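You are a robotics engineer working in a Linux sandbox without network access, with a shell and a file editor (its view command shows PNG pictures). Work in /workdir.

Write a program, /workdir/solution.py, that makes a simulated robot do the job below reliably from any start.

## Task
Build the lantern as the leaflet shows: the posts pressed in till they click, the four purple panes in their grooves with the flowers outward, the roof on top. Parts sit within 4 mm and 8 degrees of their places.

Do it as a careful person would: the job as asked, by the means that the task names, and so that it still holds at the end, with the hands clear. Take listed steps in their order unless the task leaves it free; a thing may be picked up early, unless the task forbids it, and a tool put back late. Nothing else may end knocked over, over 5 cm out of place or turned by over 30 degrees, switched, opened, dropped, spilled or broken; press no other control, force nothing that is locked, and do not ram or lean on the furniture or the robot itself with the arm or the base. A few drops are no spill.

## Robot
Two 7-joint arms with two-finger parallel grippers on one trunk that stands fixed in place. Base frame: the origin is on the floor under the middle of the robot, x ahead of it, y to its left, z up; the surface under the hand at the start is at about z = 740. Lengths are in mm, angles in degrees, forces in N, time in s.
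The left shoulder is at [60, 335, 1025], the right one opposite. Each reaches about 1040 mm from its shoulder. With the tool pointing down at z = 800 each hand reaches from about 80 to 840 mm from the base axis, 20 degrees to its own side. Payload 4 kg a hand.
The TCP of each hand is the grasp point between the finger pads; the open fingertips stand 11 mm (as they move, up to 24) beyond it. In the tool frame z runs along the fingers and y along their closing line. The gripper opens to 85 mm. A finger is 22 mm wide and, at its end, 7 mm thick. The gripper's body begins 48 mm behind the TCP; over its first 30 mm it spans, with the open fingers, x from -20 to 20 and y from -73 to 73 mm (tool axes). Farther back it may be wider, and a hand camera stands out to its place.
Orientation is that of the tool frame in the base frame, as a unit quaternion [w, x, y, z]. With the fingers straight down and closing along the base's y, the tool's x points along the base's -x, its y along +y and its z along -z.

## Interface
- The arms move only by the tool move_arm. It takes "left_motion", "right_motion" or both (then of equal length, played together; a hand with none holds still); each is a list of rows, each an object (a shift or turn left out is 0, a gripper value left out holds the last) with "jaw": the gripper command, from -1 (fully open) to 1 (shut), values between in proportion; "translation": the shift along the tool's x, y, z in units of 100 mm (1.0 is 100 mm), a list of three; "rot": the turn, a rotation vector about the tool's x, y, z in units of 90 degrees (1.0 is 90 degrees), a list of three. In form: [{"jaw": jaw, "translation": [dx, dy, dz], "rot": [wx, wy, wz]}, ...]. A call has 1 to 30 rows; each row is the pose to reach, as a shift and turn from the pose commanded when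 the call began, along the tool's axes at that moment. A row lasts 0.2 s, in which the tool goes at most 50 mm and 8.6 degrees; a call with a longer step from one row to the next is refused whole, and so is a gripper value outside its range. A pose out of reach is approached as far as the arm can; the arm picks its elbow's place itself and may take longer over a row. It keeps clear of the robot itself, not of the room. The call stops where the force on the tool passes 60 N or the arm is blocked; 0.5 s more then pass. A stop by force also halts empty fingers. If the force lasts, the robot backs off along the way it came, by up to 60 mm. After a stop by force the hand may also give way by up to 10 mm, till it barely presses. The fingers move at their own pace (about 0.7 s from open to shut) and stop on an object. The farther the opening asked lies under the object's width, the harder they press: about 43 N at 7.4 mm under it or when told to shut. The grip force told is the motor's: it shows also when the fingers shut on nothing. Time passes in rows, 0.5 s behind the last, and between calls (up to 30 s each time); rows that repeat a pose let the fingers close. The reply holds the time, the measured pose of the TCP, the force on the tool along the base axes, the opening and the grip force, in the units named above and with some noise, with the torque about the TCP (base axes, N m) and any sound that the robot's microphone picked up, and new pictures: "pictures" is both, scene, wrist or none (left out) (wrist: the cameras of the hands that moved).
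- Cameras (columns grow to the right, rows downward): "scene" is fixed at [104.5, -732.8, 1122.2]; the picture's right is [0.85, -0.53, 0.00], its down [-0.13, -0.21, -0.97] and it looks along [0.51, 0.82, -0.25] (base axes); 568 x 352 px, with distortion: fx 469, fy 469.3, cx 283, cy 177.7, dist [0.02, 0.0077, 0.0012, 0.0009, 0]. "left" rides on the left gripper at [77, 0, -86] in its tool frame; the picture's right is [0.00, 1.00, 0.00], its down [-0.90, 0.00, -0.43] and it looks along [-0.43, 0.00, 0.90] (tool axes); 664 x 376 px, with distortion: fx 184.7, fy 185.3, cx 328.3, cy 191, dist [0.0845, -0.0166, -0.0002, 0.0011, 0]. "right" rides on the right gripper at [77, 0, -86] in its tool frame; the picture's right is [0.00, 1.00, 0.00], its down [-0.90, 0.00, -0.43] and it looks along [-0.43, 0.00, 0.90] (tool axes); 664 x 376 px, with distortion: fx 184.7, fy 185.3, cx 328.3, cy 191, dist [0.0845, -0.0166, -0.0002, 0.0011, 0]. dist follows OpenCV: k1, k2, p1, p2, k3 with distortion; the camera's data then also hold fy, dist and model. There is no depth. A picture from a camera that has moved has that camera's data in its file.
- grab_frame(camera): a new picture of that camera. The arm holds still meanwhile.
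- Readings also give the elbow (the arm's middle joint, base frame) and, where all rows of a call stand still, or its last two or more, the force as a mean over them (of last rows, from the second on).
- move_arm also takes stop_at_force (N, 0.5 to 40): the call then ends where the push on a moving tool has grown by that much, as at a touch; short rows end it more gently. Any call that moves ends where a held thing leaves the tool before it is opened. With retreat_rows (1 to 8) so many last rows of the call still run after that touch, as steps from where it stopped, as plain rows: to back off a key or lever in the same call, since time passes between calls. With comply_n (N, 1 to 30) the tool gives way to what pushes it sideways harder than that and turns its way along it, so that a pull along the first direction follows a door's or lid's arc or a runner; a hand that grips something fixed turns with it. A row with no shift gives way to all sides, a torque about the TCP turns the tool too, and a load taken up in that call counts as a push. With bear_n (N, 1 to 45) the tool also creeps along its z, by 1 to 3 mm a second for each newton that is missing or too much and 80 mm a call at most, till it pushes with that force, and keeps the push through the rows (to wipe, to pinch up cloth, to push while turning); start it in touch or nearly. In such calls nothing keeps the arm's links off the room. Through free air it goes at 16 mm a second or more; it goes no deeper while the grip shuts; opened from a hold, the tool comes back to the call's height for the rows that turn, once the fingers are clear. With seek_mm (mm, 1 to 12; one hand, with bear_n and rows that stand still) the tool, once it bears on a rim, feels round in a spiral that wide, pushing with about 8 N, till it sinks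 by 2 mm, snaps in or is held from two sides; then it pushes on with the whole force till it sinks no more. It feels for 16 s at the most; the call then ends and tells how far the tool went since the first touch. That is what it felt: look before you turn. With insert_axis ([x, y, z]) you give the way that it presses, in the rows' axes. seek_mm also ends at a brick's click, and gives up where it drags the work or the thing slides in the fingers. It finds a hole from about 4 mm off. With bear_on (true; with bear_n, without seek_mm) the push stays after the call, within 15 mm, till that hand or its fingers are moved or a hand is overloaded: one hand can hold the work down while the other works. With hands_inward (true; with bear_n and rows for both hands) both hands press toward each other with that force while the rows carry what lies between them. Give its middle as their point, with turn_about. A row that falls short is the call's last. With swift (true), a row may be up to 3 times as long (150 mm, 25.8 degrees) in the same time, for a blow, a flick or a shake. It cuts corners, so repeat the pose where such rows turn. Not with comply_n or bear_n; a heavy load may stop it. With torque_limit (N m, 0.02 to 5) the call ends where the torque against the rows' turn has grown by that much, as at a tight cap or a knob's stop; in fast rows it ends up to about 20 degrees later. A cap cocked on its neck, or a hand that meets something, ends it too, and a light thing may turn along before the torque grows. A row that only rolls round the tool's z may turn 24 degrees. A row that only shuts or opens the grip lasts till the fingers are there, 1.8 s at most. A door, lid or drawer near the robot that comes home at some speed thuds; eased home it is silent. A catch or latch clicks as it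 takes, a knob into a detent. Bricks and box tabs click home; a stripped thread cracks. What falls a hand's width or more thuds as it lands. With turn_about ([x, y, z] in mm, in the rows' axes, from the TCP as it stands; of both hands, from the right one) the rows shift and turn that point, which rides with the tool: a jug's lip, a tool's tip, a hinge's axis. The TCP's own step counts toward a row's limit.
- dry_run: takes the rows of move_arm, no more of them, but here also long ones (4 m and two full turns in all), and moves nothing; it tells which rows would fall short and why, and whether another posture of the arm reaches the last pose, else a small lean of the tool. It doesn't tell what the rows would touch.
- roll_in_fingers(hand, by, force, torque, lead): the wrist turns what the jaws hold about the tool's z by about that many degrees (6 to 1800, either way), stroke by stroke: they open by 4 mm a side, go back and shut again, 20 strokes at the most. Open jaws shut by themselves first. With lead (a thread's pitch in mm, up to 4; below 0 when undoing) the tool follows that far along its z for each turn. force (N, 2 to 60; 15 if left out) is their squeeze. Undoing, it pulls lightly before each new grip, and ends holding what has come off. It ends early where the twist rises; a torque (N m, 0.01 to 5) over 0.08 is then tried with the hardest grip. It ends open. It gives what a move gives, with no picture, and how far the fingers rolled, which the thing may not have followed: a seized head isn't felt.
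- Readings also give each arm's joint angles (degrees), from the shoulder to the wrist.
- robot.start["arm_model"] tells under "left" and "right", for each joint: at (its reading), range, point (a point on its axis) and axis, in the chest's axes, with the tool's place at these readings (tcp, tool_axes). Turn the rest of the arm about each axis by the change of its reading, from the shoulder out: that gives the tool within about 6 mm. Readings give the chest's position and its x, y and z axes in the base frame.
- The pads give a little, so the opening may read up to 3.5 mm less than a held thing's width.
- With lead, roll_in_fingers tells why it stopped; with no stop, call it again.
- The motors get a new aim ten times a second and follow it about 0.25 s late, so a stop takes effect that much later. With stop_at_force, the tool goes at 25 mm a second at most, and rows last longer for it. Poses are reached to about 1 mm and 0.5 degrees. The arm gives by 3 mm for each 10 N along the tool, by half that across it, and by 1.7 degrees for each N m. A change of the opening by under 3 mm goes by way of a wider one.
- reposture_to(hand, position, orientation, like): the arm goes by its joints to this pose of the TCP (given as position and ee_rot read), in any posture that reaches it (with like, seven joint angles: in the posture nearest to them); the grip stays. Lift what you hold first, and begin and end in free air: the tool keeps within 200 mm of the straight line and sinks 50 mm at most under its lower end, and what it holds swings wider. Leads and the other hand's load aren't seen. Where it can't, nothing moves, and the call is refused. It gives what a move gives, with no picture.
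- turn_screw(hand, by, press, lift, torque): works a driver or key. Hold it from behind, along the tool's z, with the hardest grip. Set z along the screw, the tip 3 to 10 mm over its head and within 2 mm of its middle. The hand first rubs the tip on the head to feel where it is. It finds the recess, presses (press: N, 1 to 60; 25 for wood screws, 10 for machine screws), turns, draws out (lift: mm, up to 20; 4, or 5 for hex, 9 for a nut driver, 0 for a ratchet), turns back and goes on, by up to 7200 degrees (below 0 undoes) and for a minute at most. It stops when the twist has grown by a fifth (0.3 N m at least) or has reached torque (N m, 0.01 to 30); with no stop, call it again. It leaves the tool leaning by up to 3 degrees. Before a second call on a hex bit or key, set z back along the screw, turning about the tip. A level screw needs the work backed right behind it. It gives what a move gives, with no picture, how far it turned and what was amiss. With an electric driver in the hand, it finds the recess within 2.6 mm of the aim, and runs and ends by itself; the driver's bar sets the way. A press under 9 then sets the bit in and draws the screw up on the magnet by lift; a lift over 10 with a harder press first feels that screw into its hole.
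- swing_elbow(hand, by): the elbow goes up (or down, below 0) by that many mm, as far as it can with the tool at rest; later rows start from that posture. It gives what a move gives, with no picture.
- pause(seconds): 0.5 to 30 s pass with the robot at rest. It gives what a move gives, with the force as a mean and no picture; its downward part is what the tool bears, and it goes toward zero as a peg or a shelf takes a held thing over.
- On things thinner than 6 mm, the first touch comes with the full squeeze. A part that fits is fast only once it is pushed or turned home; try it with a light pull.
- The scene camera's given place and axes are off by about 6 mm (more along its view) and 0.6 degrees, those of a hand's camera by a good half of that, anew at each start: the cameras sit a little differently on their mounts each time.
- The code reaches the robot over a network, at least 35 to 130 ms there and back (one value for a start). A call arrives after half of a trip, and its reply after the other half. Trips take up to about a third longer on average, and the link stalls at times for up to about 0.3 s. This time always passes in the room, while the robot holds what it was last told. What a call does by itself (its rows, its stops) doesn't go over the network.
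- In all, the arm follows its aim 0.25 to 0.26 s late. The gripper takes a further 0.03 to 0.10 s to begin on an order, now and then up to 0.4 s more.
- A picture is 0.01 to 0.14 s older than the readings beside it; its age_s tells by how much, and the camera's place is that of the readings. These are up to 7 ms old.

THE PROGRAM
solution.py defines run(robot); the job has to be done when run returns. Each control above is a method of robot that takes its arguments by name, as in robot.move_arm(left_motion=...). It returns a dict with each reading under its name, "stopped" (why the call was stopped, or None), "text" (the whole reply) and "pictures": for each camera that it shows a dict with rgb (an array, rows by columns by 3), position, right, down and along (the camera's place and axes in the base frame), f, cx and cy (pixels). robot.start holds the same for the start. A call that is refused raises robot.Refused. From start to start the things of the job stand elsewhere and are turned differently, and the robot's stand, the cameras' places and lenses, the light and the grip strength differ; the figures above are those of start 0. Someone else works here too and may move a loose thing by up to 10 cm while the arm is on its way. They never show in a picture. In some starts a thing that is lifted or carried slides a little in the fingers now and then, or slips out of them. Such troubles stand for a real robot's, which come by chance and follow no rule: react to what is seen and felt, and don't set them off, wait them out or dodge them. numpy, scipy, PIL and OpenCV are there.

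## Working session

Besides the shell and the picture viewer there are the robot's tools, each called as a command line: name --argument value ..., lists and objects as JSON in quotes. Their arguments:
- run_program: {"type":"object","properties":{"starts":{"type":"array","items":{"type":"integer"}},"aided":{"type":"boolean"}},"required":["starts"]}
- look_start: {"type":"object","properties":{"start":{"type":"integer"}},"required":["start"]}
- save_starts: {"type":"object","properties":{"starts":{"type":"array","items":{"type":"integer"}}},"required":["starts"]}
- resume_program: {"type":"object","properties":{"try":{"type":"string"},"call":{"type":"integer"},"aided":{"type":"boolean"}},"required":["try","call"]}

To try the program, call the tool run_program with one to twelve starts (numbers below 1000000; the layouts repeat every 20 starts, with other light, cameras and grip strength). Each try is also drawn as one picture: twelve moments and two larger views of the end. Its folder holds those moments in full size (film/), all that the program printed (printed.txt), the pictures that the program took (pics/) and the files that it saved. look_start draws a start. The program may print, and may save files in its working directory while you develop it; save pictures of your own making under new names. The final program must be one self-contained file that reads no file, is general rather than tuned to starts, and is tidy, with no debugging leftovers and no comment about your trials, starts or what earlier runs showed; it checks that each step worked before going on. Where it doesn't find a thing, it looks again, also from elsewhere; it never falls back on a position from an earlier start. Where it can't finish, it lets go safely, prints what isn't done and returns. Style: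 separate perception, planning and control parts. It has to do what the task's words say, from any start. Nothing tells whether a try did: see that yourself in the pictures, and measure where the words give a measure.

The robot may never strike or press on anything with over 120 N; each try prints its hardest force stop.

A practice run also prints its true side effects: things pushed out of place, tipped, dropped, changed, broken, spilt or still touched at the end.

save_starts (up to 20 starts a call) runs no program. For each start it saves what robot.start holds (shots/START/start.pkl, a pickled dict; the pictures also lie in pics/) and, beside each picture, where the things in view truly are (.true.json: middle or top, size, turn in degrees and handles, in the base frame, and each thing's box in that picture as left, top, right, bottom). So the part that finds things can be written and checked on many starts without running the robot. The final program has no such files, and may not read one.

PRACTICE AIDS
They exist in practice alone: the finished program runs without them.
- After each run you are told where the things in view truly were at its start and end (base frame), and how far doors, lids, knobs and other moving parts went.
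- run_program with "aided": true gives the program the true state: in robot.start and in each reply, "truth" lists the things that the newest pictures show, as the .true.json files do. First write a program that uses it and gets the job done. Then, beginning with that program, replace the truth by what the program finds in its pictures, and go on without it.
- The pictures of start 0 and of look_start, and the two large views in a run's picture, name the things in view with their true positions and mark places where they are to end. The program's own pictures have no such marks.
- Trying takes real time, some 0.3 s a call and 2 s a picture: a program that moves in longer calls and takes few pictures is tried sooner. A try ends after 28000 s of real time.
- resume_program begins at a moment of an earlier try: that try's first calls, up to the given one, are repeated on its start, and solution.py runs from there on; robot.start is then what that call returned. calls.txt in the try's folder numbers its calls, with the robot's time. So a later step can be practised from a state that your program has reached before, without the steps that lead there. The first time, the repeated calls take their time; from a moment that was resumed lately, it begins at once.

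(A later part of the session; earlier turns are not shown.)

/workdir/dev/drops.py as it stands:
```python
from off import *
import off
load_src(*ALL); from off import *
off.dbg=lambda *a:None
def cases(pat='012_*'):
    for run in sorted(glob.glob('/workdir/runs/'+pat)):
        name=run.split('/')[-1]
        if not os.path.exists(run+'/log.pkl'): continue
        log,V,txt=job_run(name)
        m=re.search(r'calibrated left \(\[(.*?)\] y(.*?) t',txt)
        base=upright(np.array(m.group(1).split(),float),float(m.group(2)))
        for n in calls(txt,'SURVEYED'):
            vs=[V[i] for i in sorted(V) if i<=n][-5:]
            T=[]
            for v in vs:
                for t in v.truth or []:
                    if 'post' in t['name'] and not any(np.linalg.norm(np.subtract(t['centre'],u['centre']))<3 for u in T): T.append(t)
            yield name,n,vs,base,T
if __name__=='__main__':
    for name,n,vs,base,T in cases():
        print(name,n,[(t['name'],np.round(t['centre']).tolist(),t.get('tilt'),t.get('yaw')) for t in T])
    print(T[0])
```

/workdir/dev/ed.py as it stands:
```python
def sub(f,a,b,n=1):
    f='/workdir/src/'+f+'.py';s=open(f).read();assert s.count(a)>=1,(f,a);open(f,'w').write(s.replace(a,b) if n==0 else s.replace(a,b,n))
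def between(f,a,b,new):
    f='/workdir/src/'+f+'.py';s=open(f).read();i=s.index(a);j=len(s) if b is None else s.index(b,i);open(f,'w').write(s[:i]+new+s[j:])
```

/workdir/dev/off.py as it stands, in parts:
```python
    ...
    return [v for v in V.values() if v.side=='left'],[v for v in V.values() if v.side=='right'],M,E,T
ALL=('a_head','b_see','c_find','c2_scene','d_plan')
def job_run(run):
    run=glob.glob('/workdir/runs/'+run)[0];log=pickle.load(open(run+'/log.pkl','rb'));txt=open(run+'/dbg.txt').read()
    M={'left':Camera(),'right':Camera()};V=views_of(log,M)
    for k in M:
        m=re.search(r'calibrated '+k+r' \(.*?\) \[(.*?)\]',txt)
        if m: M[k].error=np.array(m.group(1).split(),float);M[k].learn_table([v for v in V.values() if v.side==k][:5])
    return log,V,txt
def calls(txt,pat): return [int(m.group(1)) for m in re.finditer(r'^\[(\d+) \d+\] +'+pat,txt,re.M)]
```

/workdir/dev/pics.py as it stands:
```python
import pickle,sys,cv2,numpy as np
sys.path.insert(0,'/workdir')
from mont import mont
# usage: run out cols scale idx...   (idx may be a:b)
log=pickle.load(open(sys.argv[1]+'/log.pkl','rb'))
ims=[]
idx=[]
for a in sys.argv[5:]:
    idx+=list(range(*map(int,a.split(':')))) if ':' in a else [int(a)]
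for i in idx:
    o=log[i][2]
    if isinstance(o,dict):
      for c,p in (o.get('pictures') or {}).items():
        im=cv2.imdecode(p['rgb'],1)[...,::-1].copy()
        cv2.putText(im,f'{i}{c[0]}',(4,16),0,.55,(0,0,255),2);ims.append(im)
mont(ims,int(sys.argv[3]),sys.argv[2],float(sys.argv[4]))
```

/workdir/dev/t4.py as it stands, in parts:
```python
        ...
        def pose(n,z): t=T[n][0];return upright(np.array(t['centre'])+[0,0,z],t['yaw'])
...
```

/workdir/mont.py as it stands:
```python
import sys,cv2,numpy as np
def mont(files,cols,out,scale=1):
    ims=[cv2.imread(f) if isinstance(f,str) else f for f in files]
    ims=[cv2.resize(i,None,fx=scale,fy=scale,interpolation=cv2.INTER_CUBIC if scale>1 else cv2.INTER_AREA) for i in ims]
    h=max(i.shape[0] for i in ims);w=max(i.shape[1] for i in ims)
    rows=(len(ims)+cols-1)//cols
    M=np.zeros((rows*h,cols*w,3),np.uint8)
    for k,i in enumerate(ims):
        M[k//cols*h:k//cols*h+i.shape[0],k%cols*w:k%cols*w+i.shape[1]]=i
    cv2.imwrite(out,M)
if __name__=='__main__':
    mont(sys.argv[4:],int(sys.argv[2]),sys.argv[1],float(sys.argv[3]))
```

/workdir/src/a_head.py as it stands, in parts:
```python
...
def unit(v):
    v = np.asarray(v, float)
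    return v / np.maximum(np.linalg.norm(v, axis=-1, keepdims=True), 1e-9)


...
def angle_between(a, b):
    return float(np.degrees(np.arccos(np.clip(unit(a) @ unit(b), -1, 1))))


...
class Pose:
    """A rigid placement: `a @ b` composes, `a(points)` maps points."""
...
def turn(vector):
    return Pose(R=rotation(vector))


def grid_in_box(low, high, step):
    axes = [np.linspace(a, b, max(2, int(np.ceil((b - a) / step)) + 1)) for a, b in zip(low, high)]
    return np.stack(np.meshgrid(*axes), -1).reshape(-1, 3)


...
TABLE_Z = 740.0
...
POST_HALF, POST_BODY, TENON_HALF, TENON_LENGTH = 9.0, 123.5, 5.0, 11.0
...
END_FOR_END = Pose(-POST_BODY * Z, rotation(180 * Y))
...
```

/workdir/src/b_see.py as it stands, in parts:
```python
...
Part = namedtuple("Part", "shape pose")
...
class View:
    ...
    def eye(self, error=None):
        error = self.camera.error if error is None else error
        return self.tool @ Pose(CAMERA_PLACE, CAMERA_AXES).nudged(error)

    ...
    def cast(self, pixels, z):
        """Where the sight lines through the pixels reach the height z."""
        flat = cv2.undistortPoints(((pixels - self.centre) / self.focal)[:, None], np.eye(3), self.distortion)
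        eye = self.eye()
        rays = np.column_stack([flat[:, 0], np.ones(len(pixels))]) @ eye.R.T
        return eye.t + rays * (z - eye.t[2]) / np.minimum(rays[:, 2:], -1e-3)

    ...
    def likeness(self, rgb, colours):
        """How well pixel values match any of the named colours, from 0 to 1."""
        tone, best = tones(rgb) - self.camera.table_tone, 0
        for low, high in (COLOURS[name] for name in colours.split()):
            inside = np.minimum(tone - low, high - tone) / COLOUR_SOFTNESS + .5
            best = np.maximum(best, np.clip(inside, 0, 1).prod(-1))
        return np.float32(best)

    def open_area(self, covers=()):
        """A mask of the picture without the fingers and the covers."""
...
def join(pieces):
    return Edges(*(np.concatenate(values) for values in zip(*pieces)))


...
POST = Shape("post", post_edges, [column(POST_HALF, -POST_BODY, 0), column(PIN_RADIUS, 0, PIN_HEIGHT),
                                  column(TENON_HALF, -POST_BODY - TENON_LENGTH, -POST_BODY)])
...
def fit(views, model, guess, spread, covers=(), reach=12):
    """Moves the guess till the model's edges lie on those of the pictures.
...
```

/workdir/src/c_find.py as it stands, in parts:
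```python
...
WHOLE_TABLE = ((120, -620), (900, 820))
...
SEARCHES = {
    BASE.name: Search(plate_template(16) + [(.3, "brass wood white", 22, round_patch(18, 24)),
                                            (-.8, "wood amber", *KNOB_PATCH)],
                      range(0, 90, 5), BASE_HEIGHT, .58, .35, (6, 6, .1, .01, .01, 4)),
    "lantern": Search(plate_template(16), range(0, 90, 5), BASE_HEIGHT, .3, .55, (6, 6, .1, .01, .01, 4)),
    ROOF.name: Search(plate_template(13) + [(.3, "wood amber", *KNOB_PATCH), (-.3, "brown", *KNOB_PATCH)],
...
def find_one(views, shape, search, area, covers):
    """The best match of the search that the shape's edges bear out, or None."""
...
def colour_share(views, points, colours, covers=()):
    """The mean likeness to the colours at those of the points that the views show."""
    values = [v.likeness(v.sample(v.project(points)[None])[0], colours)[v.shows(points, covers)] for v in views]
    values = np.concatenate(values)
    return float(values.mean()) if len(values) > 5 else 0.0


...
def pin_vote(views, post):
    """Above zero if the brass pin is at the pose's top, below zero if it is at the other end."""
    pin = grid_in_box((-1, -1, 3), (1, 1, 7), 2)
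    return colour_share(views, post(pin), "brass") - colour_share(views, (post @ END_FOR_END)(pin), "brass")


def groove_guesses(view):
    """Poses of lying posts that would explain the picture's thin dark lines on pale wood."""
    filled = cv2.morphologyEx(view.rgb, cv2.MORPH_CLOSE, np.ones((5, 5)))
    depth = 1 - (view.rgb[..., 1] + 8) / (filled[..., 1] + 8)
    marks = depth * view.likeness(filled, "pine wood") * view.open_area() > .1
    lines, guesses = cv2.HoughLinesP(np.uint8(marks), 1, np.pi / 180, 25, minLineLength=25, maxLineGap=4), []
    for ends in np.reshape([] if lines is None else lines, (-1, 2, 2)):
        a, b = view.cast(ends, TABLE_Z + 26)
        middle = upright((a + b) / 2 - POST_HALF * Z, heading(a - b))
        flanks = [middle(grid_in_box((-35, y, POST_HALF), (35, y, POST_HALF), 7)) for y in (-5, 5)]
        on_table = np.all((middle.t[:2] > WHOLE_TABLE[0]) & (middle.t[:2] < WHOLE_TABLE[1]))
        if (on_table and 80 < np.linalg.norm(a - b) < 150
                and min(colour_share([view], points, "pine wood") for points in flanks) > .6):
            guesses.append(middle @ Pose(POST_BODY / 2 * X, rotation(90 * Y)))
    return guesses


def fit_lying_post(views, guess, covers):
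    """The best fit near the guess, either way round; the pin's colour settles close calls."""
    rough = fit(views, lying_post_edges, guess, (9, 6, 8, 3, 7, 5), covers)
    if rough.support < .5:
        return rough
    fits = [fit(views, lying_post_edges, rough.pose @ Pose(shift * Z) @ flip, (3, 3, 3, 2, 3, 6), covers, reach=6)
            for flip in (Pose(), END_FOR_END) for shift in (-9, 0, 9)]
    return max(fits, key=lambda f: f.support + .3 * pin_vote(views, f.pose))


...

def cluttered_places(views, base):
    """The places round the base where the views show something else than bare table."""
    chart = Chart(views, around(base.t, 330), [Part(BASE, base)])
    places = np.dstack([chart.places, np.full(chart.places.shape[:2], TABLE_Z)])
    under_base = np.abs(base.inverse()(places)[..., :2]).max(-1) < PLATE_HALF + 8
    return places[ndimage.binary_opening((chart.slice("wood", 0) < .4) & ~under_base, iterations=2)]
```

run_program --starts '[0,1,4,6,7,9]' --aided true

```text
start 0: the program ran to its end; ended at 404 s after 138 calls; force stops 0; side effects: none; picture: runs/013_start0/film.png
truly, at the start (base frame, mm): lantern base middle [542.0, 14.0, 751.0], turned -49.0 degrees; battery candle middle [382.0, 110.0, 760.0], turned -68.0 degrees; amber shade middle [611.0, 491.0, 778.0], turned 146.0 degrees; purple pane middle [434.0, -230.0, 812.0], turned -98.0 degrees; purple pane middle [500.0, -269.0, 812.0], turned -98.0 degrees; purple pane middle [573.0, -249.0, 812.0], turned -98.0 degrees; purple pane middle [638.0, -288.0, 812.0], turned -98.0 degrees; lantern roof middle [643.0, 267.0, 771.0], turned -5.0 degrees; grooved post middle [414.0, 372.0, 821.0], turned -97.0 degrees; grooved post middle [405.0, 297.0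, 821.0], turned -97.0 degrees; grooved post middle [489.0, 363.0, 821.0], turned -97.0 degrees; grooved post middle [480.0, 288.0, 821.0], turned -97.0 degrees; pane board middle [542.0, -297.0, 754.0], turned -98.0 degrees; post board middle [536.0, 377.0, 750.0], turned -97.0 degrees; lantern leaflet middle [870.0, -34.0, 873.0], turned -85.0 degrees
truly, at the end (base frame, mm): lantern base middle [540.0, 13.0, 751.0], turned -48.0 degrees; battery candle middle [382.0, 110.0, 760.0], turned -68.0 degrees; amber shade middle [611.0, 491.0, 778.0], turned 146.0 degrees; purple pane middle [434.0, -230.0, 812.0], turned -98.0 degrees; purple pane middle [500.0, -269.0, 812.0], turned -98.0 degrees; purple pane middle [573.0, -249.0, 812.0], turned -98.0 degrees; purple pane middle [638.0, -288.0, 812.0], turned -98.0 degrees; lantern roof middle [643.0, 267.0, 771.0], turned -5.0 degrees; grooved post middle [535.0, -78.0, 818.0], turned -138.0 degrees; grooved post middle [631.0, 8.0, 818.0], turned -138.0 degrees; grooved post middle [449.0, 18.0, 818.0], turned -137.0 degrees; grooved post middle [546.0, 104.0, 818.0], turned -49.0 degrees; post board middle [536.0, 377.0, 750.0], turned -97.0 degrees; pane board middle [542.0, -297.0, 754.0], turned -98.0 degrees
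Trouble with a post: dropped on purpose.
Trouble with a post: dropped on purpose.
Not done; not yet in the lantern: candle, shade, pane, pane, pane, pane, roof.

start 1: the program ran to its end; ended at 520 s after 174 calls; force stops 0; side effects: none; picture: runs/013_start1/film.png
truly, at the start (base frame, mm): lantern base middle [364.0, 18.0, 751.0], turned -66.0 degrees; battery candle middle [365.0, 437.0, 768.0], turned -61.0 degrees; amber shade middle [461.0, 449.0, 778.0], turned 25.0 degrees; purple pane middle [328.0, -217.0, 812.0], turned -98.0 degrees; purple pane middle [393.0, -257.0, 812.0], turned -98.0 degrees; purple pane middle [467.0, -237.0, 812.0], turned -98.0 degrees; purple pane middle [531.0, -277.0, 812.0], turned -98.0 degrees; lantern roof middle [532.0, 261.0, 771.0], turned -100.0 degrees; grooved post middle [339.0, 360.0, 821.0], turned -95.0 degrees; grooved post middle [333.0, 286.0, 821.0], turned -95.0 degrees; grooved post middle [414.0, 354.0, 821.0], turned -95.0 degrees; grooved post middle [408.0, 279.0, 821.0], turned -95.0 degrees; pane board middle [435.0, -286.0, 754.0], turned -98.0 degrees; post board middle [460.0, 370.0, 750.0], turned -95.0 degrees; lantern leaflet middle [795.0, 24.0, 873.0], turned -77.0 degrees
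truly, at the end (base frame, mm): lantern base middle [364.0, 16.0, 751.0], turned -67.0 degrees; battery candle middle [365.0, 437.0, 768.0], turned -61.0 degrees; amber shade middle [461.0, 449.0, 778.0], turned 25.0 degrees; purple pane middle [328.0, -217.0, 812.0], turned -98.0 degrees; purple pane middle [393.0, -257.0, 812.0], turned -98.0 degrees; purple pane middle [467.0, -237.0, 812.0], turned -98.0 degrees; purple pane middle [531.0, -277.0, 812.0], turned -98.0 degrees; lantern roof middle [532.0, 261.0, 771.0], turned -100.0 degrees; grooved post middle [330.0, -69.0, 818.0], turned -157.0 degrees; grooved post middle [449.0, -18.0, 818.0], turned -156.0 degrees; grooved post middle [279.0, 50.0, 818.0], turned -157.0 degrees; grooved post middle [398.0, 101.0, 818.0], turned -157.0 degrees; post board middle [460.0, 370.0, 750.0], turned -95.0 degrees; pane board middle [435.0, -286.0, 754.0], turned -98.0 degrees
Trouble with a post: dropped on purpose.
Trouble with a post: the post is not where it was.
Trouble with a post: the post is not where it was.
Trouble with a post: the post is not where it was.
Trouble with a post: dropped on purpose.
Trouble with a post: the right arm was stopped: stopped in row 20 (right hand): the force on the tool changed by as much as was asked; the commanded pose now lies on the row's line, as far along as the tool got.
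Not done; not yet in the lantern: candle, shade, pane, pane, pane, pane, roof.

start 4: the program ran to its end; ended at 169 s after 62 calls; force stops 0; side effects: none; picture: runs/013_start4/film.png
truly, at the start (base frame, mm): lantern base middle [515.0, -31.0, 751.0], turned -101.0 degrees; battery candle middle [545.0, 453.0, 760.0], turned 22.0 degrees; amber shade middle [625.0, 123.0, 778.0], turned 49.0 degrees; purple pane middle [496.0, -255.0, 812.0], turned -105.0 degrees; purple pane middle [556.0, -302.0, 812.0], turned -105.0 degrees; purple pane middle [632.0, -290.0, 812.0], turned -105.0 degrees; purple pane middle [692.0, -337.0, 812.0], turned -105.0 degrees; lantern roof middle [707.0, 312.0, 771.0], turned 179.0 degrees; grooved post middle [467.0, 228.0, 821.0], turned -93.0 degrees; grooved post middle [463.0, 153.0, 821.0], turned -93.0 degrees; grooved post middle [541.0, 224.0, 821.0], turned -93.0 degrees; grooved post middle [537.0, 149.0, 821.0], turned -93.0 degrees; pane board middle [595.0, -335.0, 754.0], turned -105.0 degrees; post board middle [588.0, 241.0, 750.0], turned -93.0 degrees
truly, at the end (base frame, mm): lantern base middle [515.0, -31.0, 751.0], turned -101.0 degrees; battery candle middle [545.0, 453.0, 760.0], turned 22.0 degrees; amber shade middle [625.0, 123.0, 778.0], turned 49.0 degrees; purple pane middle [496.0, -255.0, 812.0], turned -105.0 degrees; purple pane middle [556.0, -302.0, 812.0], turned -105.0 degrees; purple pane middle [632.0, -290.0, 812.0], turned -105.0 degrees; purple pane middle [692.0, -337.0, 812.0], turned -105.0 degrees; lantern roof middle [707.0, 312.0, 771.0], turned 179.0 degrees; grooved post middle [466.0, 228.0, 821.0], turned -94.0 degrees; grooved post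 middle [503.0, 151.0, 757.0], turned -86.0 degrees; grooved post middle [541.0, 224.0, 821.0], turned -93.0 degrees; grooved post middle [537.0, 149.0, 821.0], turned -93.0 degrees; pane board middle [595.0, -335.0, 754.0], turned -105.0 degrees
Trouble with a post: dropped on purpose.
Trouble with a post: the right arm was stopped: stopped in row 10 (right hand): the force on the tool changed by as much as was asked; the commanded pose now lies on the row's line, as far along as the tool got.
Trouble with a post: the right arm was stopped: stopped in row 11 (right hand): the force on the tool changed by as much as was asked; the commanded pose now lies on the row's line, as far along as the tool got.
Trouble with a post: the right arm was stopped: stopped in row 10 (right hand): the force on the tool changed by as much as was asked; the commanded pose now lies on the row's line, as far along as the tool got.
Trouble with a post: the right arm was stopped: stopped in row 10 (right hand): the force on the tool changed by as much as was asked; the commanded pose now lies on the row's line, as far along as the tool got.
Trouble with a post: the right arm was stopped: stopped in row 10 (right hand): the force on the tool changed by as much as was asked; the commanded pose now lies on the row's line, as far along as the tool got.
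Stopped: the right arm was stopped: stopped in row 10 (right hand): the force on the tool changed by as much as was asked; the commanded pose now lies on the row's line, as far along as the tool got.
Not done; not yet in the lantern: post, post, post, post, candle, shade, pane, pane, pane, pane, roof.

start 6: the program ran to its end; ended at 399 s after 137 calls; force stops 0; side effects: none; picture: runs/013_start6/film.png
truly, at the start (base frame, mm): lantern base middle [425.0, 7.0, 751.0], turned -145.0 degrees; battery candle middle [462.0, 487.0, 768.0], turned -98.0 degrees; amber shade middle [372.0, 555.0, 770.0], turned -67.0 degrees; purple pane middle [352.0, -231.0, 812.0], turned -91.0 degrees; purple pane middle [422.0, -262.0, 812.0], turned -91.0 degrees; purple pane middle [492.0, -234.0, 812.0], turned -91.0 degrees; purple pane middle [562.0, -265.0, 812.0], turned -91.0 degrees; lantern roof middle [525.0, 239.0, 771.0], turned -66.0 degrees; grooved post middle [314.0, 339.0, 821.0], turned -90.0 degrees; grooved post middle [314.0, 264.0, 821.0], turned -90.0 degrees; grooved post middle [389.0, 338.0, 821.0], turned -90.0 degrees; grooved post middle [389.0, 263.0, 821.0], turned -90.0 degrees; pane board middle [467.0, -286.0, 754.0], turned -91.0 degrees; lantern leaflet middle [796.0, 48.0, 873.0], turned -96.0 degrees; post board middle [434.0, 358.0, 750.0], turned -90.0 degrees
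truly, at the end (base frame, mm): lantern base middle [425.0, 6.0, 751.0], turned -145.0 degrees; battery candle middle [462.0, 487.0, 768.0], turned -98.0 degrees; amber shade middle [372.0, 555.0, 770.0], turned -67.0 degrees; purple pane middle [352.0, -231.0, 812.0], turned -91.0 degrees; purple pane middle [422.0, -262.0, 812.0], turned -91.0 degrees; purple pane middle [492.0, -234.0, 812.0], turned -91.0 degrees; purple pane middle [562.0, -265.0, 812.0], turned -91.0 degrees; lantern roof middle [525.0, 238.0, 771.0], turned -66.0 degrees; grooved post middle [410.0, -84.0, 818.0], turned -145.0 degrees; grooved post middle [515.0, -9.0, 818.0], turned -55.0 degrees; grooved post middle [335.0, 21.0, 818.0], turned -144.0 degrees; grooved post middle [440.0, 96.0, 818.0], turned 36.0 degrees; post board middle [434.0, 358.0, 750.0], turned -90.0 degrees; pane board middle [467.0, -286.0, 754.0], turned -91.0 degrees
Trouble with a post: dropped on purpose.
Trouble with a post: dropped on purpose.
Not done; not yet in the lantern: candle, shade, pane, pane, pane, pane, roof.

start 7: the program ran to its end; ended at 393 s after 137 calls; force stops 0; side effects: none; picture: runs/013_start7/film.png
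truly, at the start (base frame, mm): lantern base middle [471.0, 69.0, 751.0], turned 162.0 degrees; battery candle middle [479.0, 530.0, 760.0], turned -148.0 degrees; amber shade middle [533.0, 213.0, 775.0], turned -161.0 degrees; purple pane middle [414.0, -180.0, 812.0], turned -89.0 degrees; purple pane middle [484.0, -208.0, 812.0], turned -89.0 degrees; purple pane middle [554.0, -177.0, 812.0], turned -89.0 degrees; purple pane middle [624.0, -205.0, 812.0], turned -89.0 degrees; lantern roof middle [630.0, 411.0, 771.0], turned 69.0 degrees; grooved post middle [370.0, 340.0, 821.0], turned -90.0 degrees; grooved post middle [370.0, 265.0, 821.0], turned -90.0 degrees; grooved post middle [445.0, 340.0, 821.0], turned -90.0 degrees; grooved post middle [445.0, 265.0, 821.0], turned -90.0 degrees; pane board middle [530.0, -229.0, 754.0], turned -89.0 degrees; post board middle [490.0, 360.0, 750.0], turned -90.0 degrees; lantern leaflet middle [811.0, -7.0, 873.0], turned -89.0 degrees
truly, at the end (base frame, mm): lantern base middle [471.0, 70.0, 751.0], turned 162.0 degrees; battery candle middle [479.0, 530.0, 760.0], turned -148.0 degrees; amber shade middle [533.0, 213.0, 775.0], turned -161.0 degrees; purple pane middle [414.0, -180.0, 812.0], turned -89.0 degrees; purple pane middle [484.0, -208.0, 812.0], turned -89.0 degrees; purple pane middle [551.0, -181.0, 812.0], turned -89.0 degrees; purple pane middle [624.0, -205.0, 812.0], turned -89.0 degrees; lantern roof middle [630.0, 411.0, 771.0], turned 69.0 degrees; grooved post middle [552.0, 111.0, 818.0], turned -108.0 degrees; grooved post middle [512.0, -12.0, 818.0], turned 162.0 degrees; grooved post middle [430.0, 151.0, 818.0], turned -108.0 degrees; grooved post middle [390.0, 28.0, 818.0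], turned 72.0 degrees; post board middle [490.0, 360.0, 750.0], turned -90.0 degrees
Trouble with a post: dropped on purpose.
Trouble with a post: dropped on purpose.
Not done; not yet in the lantern: candle, shade, pane, pane, pane, pane, roof.

start 9: the program ran to its end; ended at 618 s after 193 calls; force stops 0; side effects: none; picture: runs/013_start9/film.png
truly, at the start (base frame, mm): lantern base middle [431.0, 86.0, 751.0], turned 123.0 degrees; battery candle middle [328.0, 570.0, 760.0], turned -106.0 degrees; amber shade middle [261.0, 114.0, 770.0], turned -107.0 degrees; purple pane middle [337.0, -160.0, 812.0], turned -83.0 degrees; purple pane middle [410.0, -181.0, 812.0], turned -83.0 degrees; purple pane middle [476.0, -143.0, 812.0], turned -83.0 degrees; purple pane middle [549.0, -164.0, 812.0], turned -83.0 degrees; lantern roof middle [609.0, 372.0, 770.0], turned -172.0 degrees; grooved post middle [320.0, 340.0, 821.0], turned -90.0 degrees; grooved post middle [320.0, 265.0, 821.0], turned -90.0 degrees; grooved post middle [395.0, 340.0, 821.0], turned -90.0 degrees; grooved post middle [395.0, 265.0, 821.0], turned -90.0 degrees; pane board middle [458.0, -198.0, 754.0], turned -83.0 degrees; post board middle [440.0, 360.0, 750.0], turned -90.0 degrees; lantern leaflet middle [766.0, 27.0, 873.0], turned -93.0 degrees
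truly, at the end (base frame, mm): lantern base middle [429.0, 84.0, 751.0], turned 123.0 degrees; battery candle middle [328.0, 570.0, 760.0], turned -106.0 degrees; amber shade middle [261.0, 114.0, 770.0], turned -107.0 degrees; purple pane middle [337.0, -160.0, 812.0], turned -83.0 degrees; purple pane middle [410.0, -181.0, 812.0], turned -83.0 degrees; purple pane middle [476.0, -143.0, 812.0], turned -83.0 degrees; purple pane middle [549.0, -164.0, 812.0], turned -83.0 degrees; lantern roof middle [609.0, 372.0, 770.0], turned -172.0 degrees; grooved post middle [410.0, -5.0, 818.0], turned -147.0 degrees; grooved post middle [340.0, 103.0, 818.0], turned 123.0 degrees; grooved post middle [518.0, 65.0, 818.0], turned -147.0 degrees; grooved post middle [448.0, 173.0, 818.0], turned -146.0 degrees; post board middle [440.0, 360.0, 750.0], turned -90.0 degrees
Trouble with a post: dropped on purpose.
Trouble with a post: the post is not where it was.
Trouble with a post: the post is not where it was.
Trouble with a post: the post is not where it was.
Trouble with a post: dropped on purpose.
Trouble with a post: the post is not where it was.
Not done; not yet in the lantern: candle, shade, pane, pane, pane, pane, roof.
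```

```bash
cd /workdir/runs; for s in 1 9 4; do echo == $s; grep -E 'DROP|lying|stray|confirm|TROUBLE|offered|grip' 013_start$s/dbg.txt | cut -c1-210 | head -34; done; echo; grep -h -E 'offered' 013*/dbg.txt | cut -c1-150;  grep -h -A3 'offered' 013_start0/dbg.txt | cut -c1-200
```

```text
== 1
[24 86]   confirm post ([333.1 286.2 884.6] y-4.9 t0.1) 0.93 0.9
[26 89]   confirm post ([333.1 286.4 884.6] y-5.2 t0.0) 0.89 0.93
[29 95] grip ([333.6 287.1 873. ] y-95.4 t179.8) 17.8 [-0.18 -0.1   0.34]
[31 100] DROP ([ 454.7  -13.5 1042.6] y-155.8 t179.9)
[31 100] TROUBLE post dropped on purpose
[38 125]   lying
[38 125] stray post None
[43 144]   lying
[43 144] stray post ([429.9  35.7 880.5] y-16.0 t4.3)
[46 153]   confirm post ([431.4  40.9 880.6] y-32.9 t4.3) 0.43 0.0
[46 153] TROUBLE post the post is not where it was
[51 166]   lying ([263.1  53.4 749.4] y-94.3 t85.9) 0.7
[51 166] stray post ([263.1  53.4 749.4] y-94.3 t85.9)
[54 180]   confirm post ([249.   44.6 753.4] y-62.2 t90.6) 0.33 0.0
[54 180] TROUBLE post the post is not where it was
[61 200]   lying
[61 200] stray post None
[68 224]   lying ([262.4  51.1 750.4] y93.7 t89.5) 0.69
[68 224] stray post ([262.4  51.1 750.4] y93.7 t89.5)
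[71 240]   confirm post ([252.5  45.5 762.1] y141.5 t91.0) 0.22 0.0
[71 240] TROUBLE post the post is not where it was
[78 260]   lying
[78 260] stray post ([432.8  34.6 894. ] y32.4 t0.5)
[81 277]   confirm post ([433.9  35.1 894. ] y32.6 t0.0) 1.0 1.0
[83 279]   confirm post ([433.9  35.1 894. ] y32.7 t0.0) 1.0 1.0
[85 284] grip ([433.   35.3 882.1] y-147.3 t179.7) 18.3 [ 0.02 -0.33  0.31]
[94 308]   confirm post ([339.2 360.7 884.7] y-5.6 t0.0) 0.94 0.84
[96 311]   confirm post ([339.3 360.8 884.8] y-5.6 t0.0) 0.91 0.83
[98 316] grip ([338.9 361.3 872.1] y-95.4 t179.8) 18.0 [-0.12  0.    0.12]
[111 346]   confirm post ([407.9 279.9 884.7] y-5.3 t0.1) 0.94 0.9
[113 349]   confirm post ([407.8 279.9 884.7] y-5.2 t0.0) 0.86 0.94
[115 354] grip ([407.9 280.5 873.3] y-95.5 t179.7) 18.2 [-0.06  0.17 -0.07]
[117 359] DROP ([ 399.   103.9 1041.4] y-155.8 t179.7)
[117 359] TROUBLE post dropped on purpose
== 9
[24 84]   confirm post ([319.7 265.6 885. ] y0.1 t0.1) 0.89 0.96
[26 86]   confirm post ([319.8 265.7 885. ] y-0.2 t0.0) 0.89 0.97
[28 91] grip ([320.3 266.2 872.4] y-90.2 t179.7) 18.1 [-0.16 -0.03 -0.02]
[30 95] DROP ([ 444.8  136.4 1039.7] y-126.5 t179.8)
[30 95] TROUBLE post dropped on purpose
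[35 107]   lying
[35 107] stray post None
[40 126]   lying
[40 126] stray post None
[47 153]   lying
[47 153] stray post None
[56 199]   lying
[56 199] stray post ([394.8 340.1 885.5] y-0.2 t0.5)
[59 214]   confirm post ([394.7 340.1 885.5] y0.2 t0.0) 0.93 0.83
[61 217]   confirm post ([394.7 340.1 885.5] y-0.3 t0.0) 0.9 0.83
[63 222] grip ([395.2 339.7 872.8] y-90.3 t179.9) 18.2 [0.04 0.08 0.2 ]
[73 246]   confirm post ([319.8 340.3 885.1] y-0.2 t0.1) 0.94 0.83
[75 249]   confirm post ([319.8 340.3 885.1] y-0.6 t0.0) 0.91 0.83
[78 255] grip ([320.6 340.4 873.3] y-90.5 t179.7) 17.8 [-0.28  0.08 -0.05]
[88 280]   confirm post ([391.8 339.3 884.8] y-6.5 t0.1) 0.13 0.0
[88 280] TROUBLE post the post is not where it was
[93 292]   lying
[93 292] stray post ([470.7 -97.8 882.7] y7.7 t1.9)
[97 306]   confirm post ([ 472.5 -103.   882.7] y15.8 t0.0) 0.2 0.0
[97 306] TROUBLE post the post is not where it was
[104 324]   lying
[104 324] stray post ([392.6 183.8 882.9] y4.2 t9.1)
[107 336]   confirm post ([392.6 187.8 883.6] y-15.6 t9.1) 0.72 1.0
[109 340]   confirm post ([391.4 188.6 883.7] y-6.7 t9.1) 0.34 0.73
[109 340] TROUBLE post the post is not where it was
[114 352]   lying
[114 352] stray post ([390.5 194.7 875.1] y-19.5 t0.3)
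[117 367]   confirm post ([390.8 195.  875.1] y-18.3 t0.0) 0.89 0.86
[119 370]   confirm post ([391.1 195.2 875.1] y-18.9 t0.0) 0.89 0.83
== 4
[24 86]   confirm post ([462.2 153.5 884.6] y-2.4 t0.1) 0.91 0.96
[26 89]   confirm post ([462.4 153.5 884.7] y-2.5 t0.0) 0.92 0.98
[29 95] grip ([463.3 153.3 873.5] y-92.4 t179.7) 17.7 [ 0.08  0.12 -0.15]
[31 99] DROP ([ 525.   -21.7 1041.1] y-98.3 t179.6)
[31 99] TROUBLE post dropped on purpose
[38 118]   lying ([494.5 215.1 756.7] y-73.2 t91.5) 0.74 ([494.5 214.4 757.1] y-74.1 t91.2) 0.74 ([494.5 214.5 757. ] y105.5 t91.2) 0.73
[38 118] stray post ([494.5 215.1 756.7] y-73.2 t91.5)
[39 129]   confirm post ([494.7 213.  755.3] y-0.8 t90.4) 0.97 1.0
[41 133] TROUBLE post the right arm was stopped: stopped in row 10 (right hand): the force on the tool changed by as much as was asked; the commanded pose now lies on the row's line, as far along as the tool go
[44 137]   confirm post ([494.8 213.3 759.1] y23.8 t88.9) 0.95 1.0
[46 141] TROUBLE post the right arm was stopped: stopped in row 11 (right hand): the force on the tool changed by as much as was asked; the commanded pose now lies on the row's line, as far along as the tool go
[49 145]   confirm post ([494.9 213.7 760. ] y32.2 t88.3) 0.96 1.0
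[51 149] TROUBLE post the right arm was stopped: stopped in row 10 (right hand): the force on the tool changed by as much as was asked; the commanded pose now lies on the row's line, as far along as the tool go
[54 153]   confirm post ([495.1 213.3 756.8] y12.0 t89.7) 0.94 1.0
[56 156] TROUBLE post the right arm was stopped: stopped in row 10 (right hand): the force on the tool changed by as much as was asked; the commanded pose now lies on the row's line, as far along as the tool go
[59 160]   confirm post ([495.2 213.3 760. ] y32.3 t88.1) 0.81 1.0
[61 164] TROUBLE post the right arm was stopped: stopped in row 10 (right hand): the force on the tool changed by as much as was asked; the commanded pose now lies on the row's line, as far along as the tool go

[49 164]   offered ([ 0.9 -0.9 -1.9] y0.5 t0.7) 0.97 0.88
[109 326]   offered ([ 2.3 -1.4 -2.6] y0.3 t1.7) 0.94 0.83
[142 440]   offered ([ 0.4 -0.1  0.1] y0.2 t0.5) 0.93 0.84
[51 167]   offered ([-0.3  0.7 -1. ] y-0.5 t0.4) 0.93 0.97
[107 321]   offered ([-0.4  1.2 -1. ] y0.0 t0.4) 0.91 0.94
[52 167]   offered ([ 4.9 -0.4 -2. ] y0.1 t1.2) 0.94 0.82
[105 316]   offered ([-0.5  1.2 -1.5] y-1.2 t1.9) 0.94 0.78
[49 164]   offered ([ 0.9 -0.9 -1.9] y0.5 t0.7) 0.97 0.88
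[52 170] grip ([ 426.9   20.7 1019.9] y0.0 t134.7) 18.2 [ 0.   -0.26  0.45]
[56 184]    held [0.9  0.84 0.65] 0.9 [ 0.01 -0.05  2.   -0.    0.01 -0.01] [ 0.57 -0.18  1.63 -0.1  -0.13 -0.06]
[56 184]   track ([541.7  14.1 758. ] y41.1 t0.0) 0.87 244
--
[109 326]   offered ([ 2.3 -1.4 -2.6] y0.3 t1.7) 0.94 0.83
[112 332] grip ([ 426.9   19.2 1022. ] y0.1 t136.9) 17.9 [-0.12 -0.04  0.56]
[116 347]    held [0.85 0.72 0.63] 0.84 [ 0.   -0.05  0.46  0.01  0.01 -0.01] [ 0.76 -0.14 -1.51 -0.03  0.03 -0.05]
[116 347]   track ([540.8  14.1 758. ] y40.6 t0.0) 0.86 502
```

```bash
cd /workdir; timeout 60 python3 dev/pics.py runs/013_start1 v/a.png 3 1 36:39; timeout 60 python3 dev/pics.py runs/013_start9 v/b.png 3 1 33:36; python3 -c "
import cv2,numpy as np
cv2.imwrite('v/a.png',np.vstack([cv2.imread('v/a.png'),cv2.imread('v/b.png')]))"; grep -E 'DROP|lying|stray|confirm|TROUBLE|offered|grip' runs/013_start9/dbg.txt | cut -c1-160 | tail -n +35;  grep -E 'DROP|lying|stray|confirm|TROUBLE|offered|grip' runs/013_start1/dbg.txt | cut -c1-160 | tail -n +35|head -8
```

```text
[122 376] grip ([391.3 194.8 863.7] y-109.4 t179.8) 18.1 [ 0.27 -0.05  0.04]
[124 379] DROP ([ 430.1  181.2 1041.3] y-134.3 t179.9)
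[124 379] TROUBLE post dropped on purpose
[129 392]   lying
[129 392] stray post None
[134 411]   lying
[134 411] stray post None
[141 436]   lying
[141 436] stray post None
[150 484]   lying
[150 484] stray post ([391.7 263.6 881.7] y-25.7 t0.1)
[153 502]   confirm post ([395.5 266.5 881.7] y2.0 t0.0) 0.83 0.92
[155 505]   confirm post ([395.  266.5 881.9] y-1.5 t0.0) 0.79 0.95
[157 510] grip ([395.2 267.2 870.2] y-91.7 t179.7) 18.0 [-0.09 -0.16  0.02]
[166 535]   confirm post ([393.8 266.4 884.9] y-15.9 t0.1) 0.28 0.02
[166 535] TROUBLE post the post is not where it was
[171 547]   lying
[171 547] stray post None
[178 572]   lying
[178 572] stray post ([411.2 189.1 875.2] y-41.0 t0.3)
[179 583]   confirm post ([411.3 189.8 875.1] y-40.1 t0.0) 0.96 0.71
[181 586]   confirm post ([411.1 190.  875.1] y-40.7 t0.0) 0.94 0.75
[183 590] grip ([411.3 189.9 863.2] y-40.6 t179.9) 18.0 [ 0.03  0.09 -0.03]
[122 372]   lying ([404.7 -36.2 766.2] y-10.1 t90.1) 0.84 ([404.7 -36.  766.4] y-18.1 t90.0) 0.84 ([404.7 -36.  766.4] y161.5 t89.9) 0.84
[122 372] stray post ([404.7 -36.2 766.2] y-10.1 t90.1)
[125 391]   confirm post ([406.4 -32.9 769.1] y64.0 t98.0) 0.96 0.0
[127 397] TROUBLE post the right arm was stopped: stopped in row 20 (right hand): the force on the tool changed by as much as was asked; the commanded pose now 
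[132 412]   confirm post ([403.  -37.7 766.9] y-16.1 t90.0) 1.0 0.76
[134 420]   confirm post ([403.  -37.2 767.6] y174.3 t89.8) 0.94 0.92
[137 426] grip ([431.4  61.4 786.2] y-105.4 t178.9) 18.1 [-0.18 -0.16  0.26]
[142 440]   offered ([ 0.4 -0.1  0.1] y0.2 t0.5) 0.93 0.84
```

View /workdir/v/a.png

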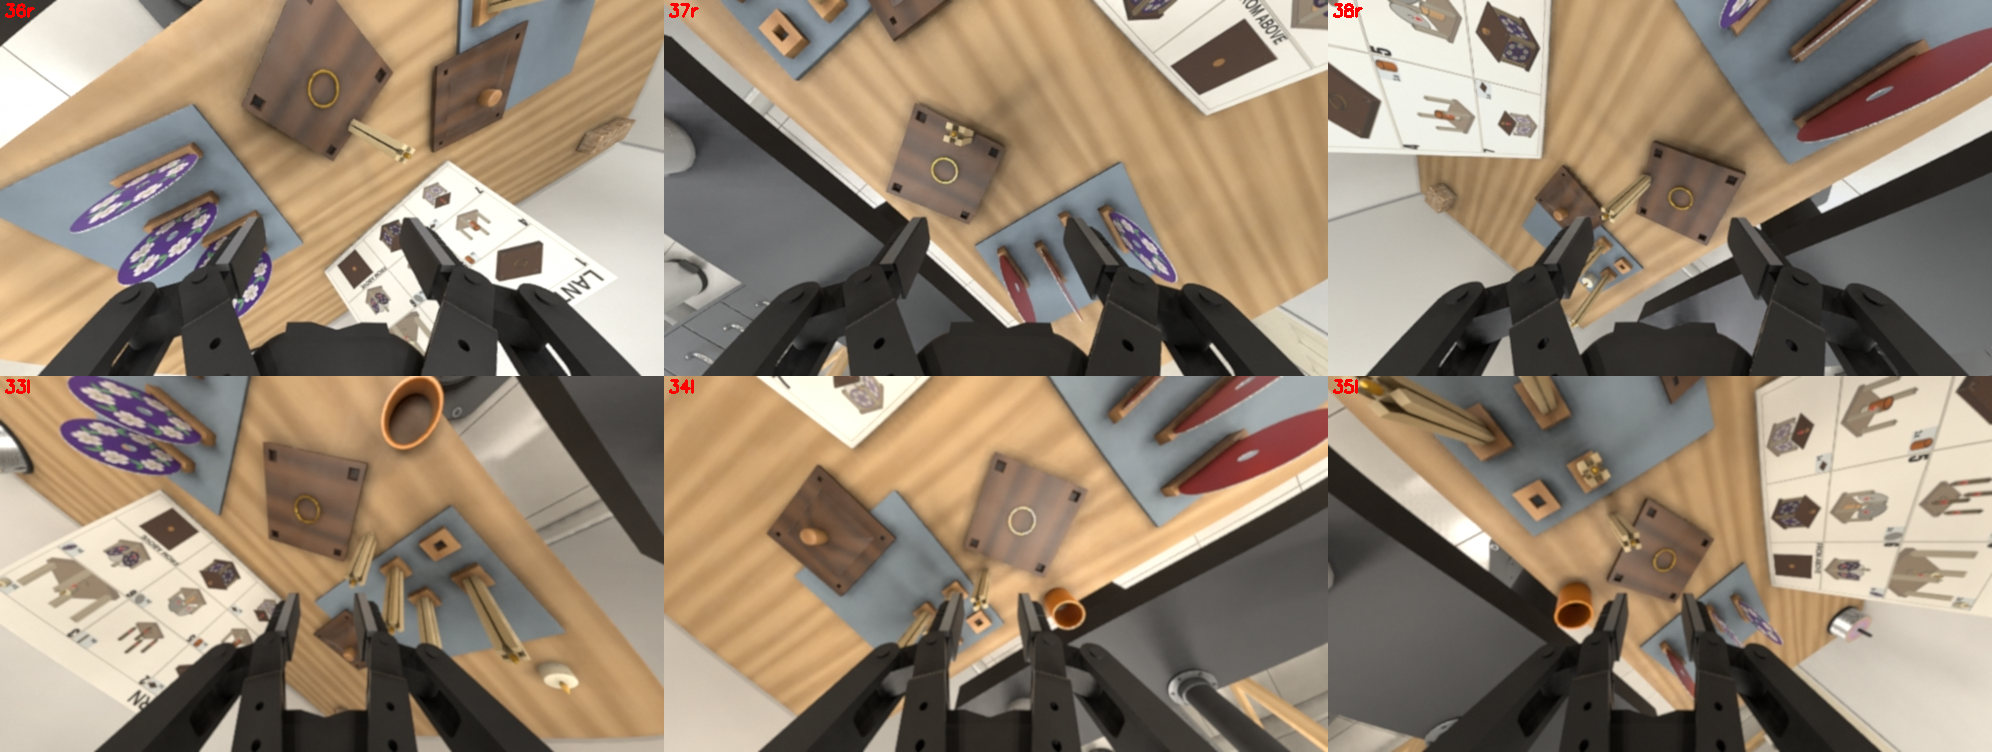

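```bash
cd /workdir/dev; python3 - <<'E'
from ed import *
between('c_find','def groove_guesses(','def cluttered_places(','''def groove_marks(view):
    """Where the picture shows a thin dark line on pale wood."""
    filled = cv2.morphologyEx(view.rgb, cv2.MORPH_CLOSE, np.ones((5, 5)))
    depth = 1 - (view.rgb[..., 1] + 8) / (filled[..., 1] + 8)
    return np.uint8(depth * view.likeness(filled, "pine wood") * view.open_area() > .1)


def groove_guesses(view):
    """Poses of lying or standing posts that would explain the picture's grooves."""
    lines, guesses = cv2.HoughLinesP(groove_marks(view), 1, np.pi / 180, 25, minLineLength=25, maxLineGap=4), []
    for ends in np.reshape([] if lines is None else lines, (-1, 2, 2)):
        low, high = view.cast(ends, TABLE_Z + 26), view.cast(ends, TABLE_Z + 132)
        for foot, head in ((low[0], low[1]), (low[0], high[1]), (low[1], high[0])):
            middle, standing = (foot + head) / 2, head[2] > foot[2] + 1
            axis = Z if standing else unit(head - foot)
            face = unit((view.eye().t - middle) * (1, 1, 0)) if standing else Z
            guess = Pose(middle + POST_BODY / 2 * axis - POST_HALF * face, np.column_stack([face, np.cross(axis, face), axis]))
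            flanks = [guess(grid_in_box((POST_HALF, y, -95), (POST_HALF, y, -30), 7)) for y in (-4, 4)]
            if (80 < np.linalg.norm(head - foot) < 150 and angle_between(head - foot, axis) < 35
                    and np.all((middle[:2] > WHOLE_TABLE[0]) & (middle[:2] < WHOLE_TABLE[1]))
                    and min(colour_share([view], points, "pine wood") for points in flanks) > .5):
                guesses.append(guess)
    return guesses


def fit_stray_post(views, guess, covers):
    """The best fit near a rough guess; a lying post is tried either way round, and its pin settles close calls."""
    if guess.tilt > 45:
        model, spread, starts = lying_post_edges, (9, 6, 8, 3, 7, 5), [guess]
        variants = [Pose(shift * Z) @ flip for flip in (Pose(), END_FOR_END) for shift in (-9, 0, 9)]
    else:
        model, spread, starts = post_edges, (10, 6, 8, 4, 6, 10), [guess @ turn(a * Z) for a in (-30, 0, 30)]
        variants = [Pose(shift * Z) for shift in (-9, 0, 9)]
    rough = max((fit(views, model, start, spread, covers) for start in starts), key=lambda f: f.support)
    if rough.support < .45:
        return rough
    return max((fit(views, model, rough.pose @ variant, (3, 3, 3, 2, 3, 6), covers, reach=6) for variant in variants),
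               key=lambda f: f.support + .3 * pin_vote(views, f.pose))


def find_stray(views, shape, covers):
    """A part of the shape that has left its place; a post may lie, lean or stand on anything."""
    if shape is not POST:
        return find_one(views, shape, SEARCHES[shape.name], WHOLE_TABLE, covers)
    fits = [fit_stray_post(views, guess, covers) for view in views for guess in groove_guesses(view)]
    fits = [f for f in fits if f.support > .68 and sum(len(p.points) > 30 for p in f.probes) > 1]
    return Part(POST, max(fits, key=lambda f: f.support).pose) if fits else None


''')
sub('c2_scene','fit_lying_post','fit_stray_post')
E
cat > t18.py <<'E'
from drops import *
def cases13(pat):
    for run in sorted(glob.glob('/workdir/runs/'+pat)):
        name=run.split('/')[-1];log,V,txt=job_run(name)
        for n in calls(txt,'DROP'):
            vs=[V[i] for i in sorted(V) if i>n][:3];T=[]
            for v in vs:
                for t in v.truth or []:
                    if 'post' in t['name'] and not any(np.linalg.norm(np.subtract(t['centre'],u['centre']))<3 for u in T): T.append(t)
            yield name,n,vs,None,T
if __name__=='__main__':
  C=list(cases13('013_*'))+[c for c in cases() if (c[0][9:],c[1]) in (('0',26),('1',66),('4',54),('7',51),('8',55))]
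  for name,n,vs,base,T in C:
    L=[t for t in T if t['name']=='grooved post' and t['centre'][2]>700];t0=time.time()
    best={};false=[0];G=[g for v in vs for g in groove_guesses(v)]
    for g in G:
        f=fit_stray_post(vs,g,());c=f.pose(-63*Z);d=[np.linalg.norm(c-t['centre']) for t in L];k=int(np.argmin(d))
        if sum(len(p.points)>30 for p in f.probes)<2: continue
        if d[k]>25: false.append(f.support)
        elif k not in best or f.support>best[k][0]: best[k]=(f.support,d[k],f.pose.tilt,pin_vote(vs,f.pose))
    print(name,n,len(G),'%.0fs'%(time.time()-t0),'false %.2f'%max(false),' | '.join('z%.0f t%d: '%(t['centre'][2],t['tilt'])+('s%.2f e%.1f t%.0f v%.1f'%best[k] if k in best else '--') for k,t in enumerate(L)),flush=True)
E
timeout 570 python3 t18.py
```

```text
013_start0 30 53 11s false 0.40 z821 t0: -- | z749 t90: s0.87 e1.2 t91 v0.3 | z821 t0: -- | z821 t0: s0.88 e4.8 t1 v0.0
013_start0 88 69 21s false 0.56 z818 t0: s0.84 e1.9 t0 v0.9 | z818 t0: s0.82 e1.7 t0 v0.8 | z821 t0: -- | z749 t90: s0.88 e0.8 t90 v0.6
013_start1 31 25 5s false 0.53 z821 t0: -- | z829 t0: s0.90 e1.1 t0 v0.9 | z821 t0: -- | z821 t0: --
013_start1 117 48 14s false 0.41 z818 t0: s0.94 e1.5 t0 v0.9 | z818 t0: s0.89 e1.0 t0 v0.9 | z821 t0: -- | z767 t90: s0.84 e1.3 t90 v0.5
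013_start4 31 86 22s false 0.63 z821 t0: s0.88 e0.5 t1 v0.0 | z757 t90: s0.74 e2.2 t91 v0.2 | z821 t0: s0.84 e3.3 t4 v1.0 | z821 t0: s0.94 e1.6 t0 v1.0
013_start6 30 53 16s false 0.75 z821 t0: -- | z749 t90: s0.88 e2.7 t90 v0.4 | z821 t0: -- | z821 t0: s0.96 e2.8 t2 v0.0
013_start6 87 73 20s false 0.45 z818 t0: s0.90 e1.7 t0 v0.9 | z818 t0: s0.82 e1.0 t0 v0.9 | z821 t0: -- | z749 t90: s0.92 e2.2 t91 v0.2
013_start7 31 43 11s false 0.53 z821 t0: s0.71 e18.4 t4 v0.0 | z754 t86: s0.82 e3.1 t87 v0.0 | z821 t0: -- | z821 t0: s0.94 e2.9 t1 v0.0
013_start7 86 68 17s false 0.45 z818 t0: s0.82 e0.9 t0 v0.9 | z818 t0: s0.81 e2.3 t0 v0.9 | z821 t0: -- | z749 t90: s0.91 e2.1 t90 v0.3
013_start9 30 41 9s false 0.53 z821 t0: s0.93 e2.0 t0 v0.9 | z811 t0: s0.72 e0.9 t0 v0.8 | z821 t0: s0.85 e5.8 t1 v0.0 | z821 t0: s0.95 e8.6 t0 v1.0
013_start9 124 44 10s false 0.39 z818 t0: s0.86 e1.4 t0 v1.0 | z811 t0: s0.87 e1.3 t0 v0.8 | z818 t0: s0.76 e1.5 t0 v0.5 | z821 t0: s0.87 e1.9 t0 v1.0
012_start0 26 86 30s false 0.43 z821 t0: s0.88 e1.4 t0 v0.7 | z749 t90: s0.86 e1.4 t90 v0.9 | z821 t0: s0.94 e1.0 t0 v0.8 | z822 t12: s0.84 e0.6 t12 v0.7
012_start1 66 75 26s false 0.44 z764 t103: s0.79 e1.6 t103 v0.3 | z761 t79: s0.76 e2.4 t80 v0.0 | z829 t0: s0.95 e2.2 t0 v0.7 | z811 t0: s0.87 e0.6 t0 v0.9
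012_start4 54 77 23s false 0.56 z749 t90: s0.78 e3.4 t93 v0.4 | z822 t11: s0.90 e0.9 t11 v0.8 | z822 t13: s0.73 e0.8 t13 v0.8 | z814 t40: s0.50 e18.0 t15 v0.0
012_start7 51 99 39s false 0.53 z757 t90: s0.77 e1.1 t90 v0.0 | z749 t90: s0.87 e1.8 t89 v0.5 | z821 t0: s0.91 e1.2 t0 v0.6 | z822 t14: s0.90 e1.8 t13 v0.4
012_start8 55 62 23s false 0.68 z749 t90: s0.87 e1.1 t89 v0.7 | z769 t90: s0.86 e2.0 t90 v0.0 | z832 t0: s0.85 e0.5 t0 v0.8 | z821 t0: s0.88 e0.6 t0 v0.7
```

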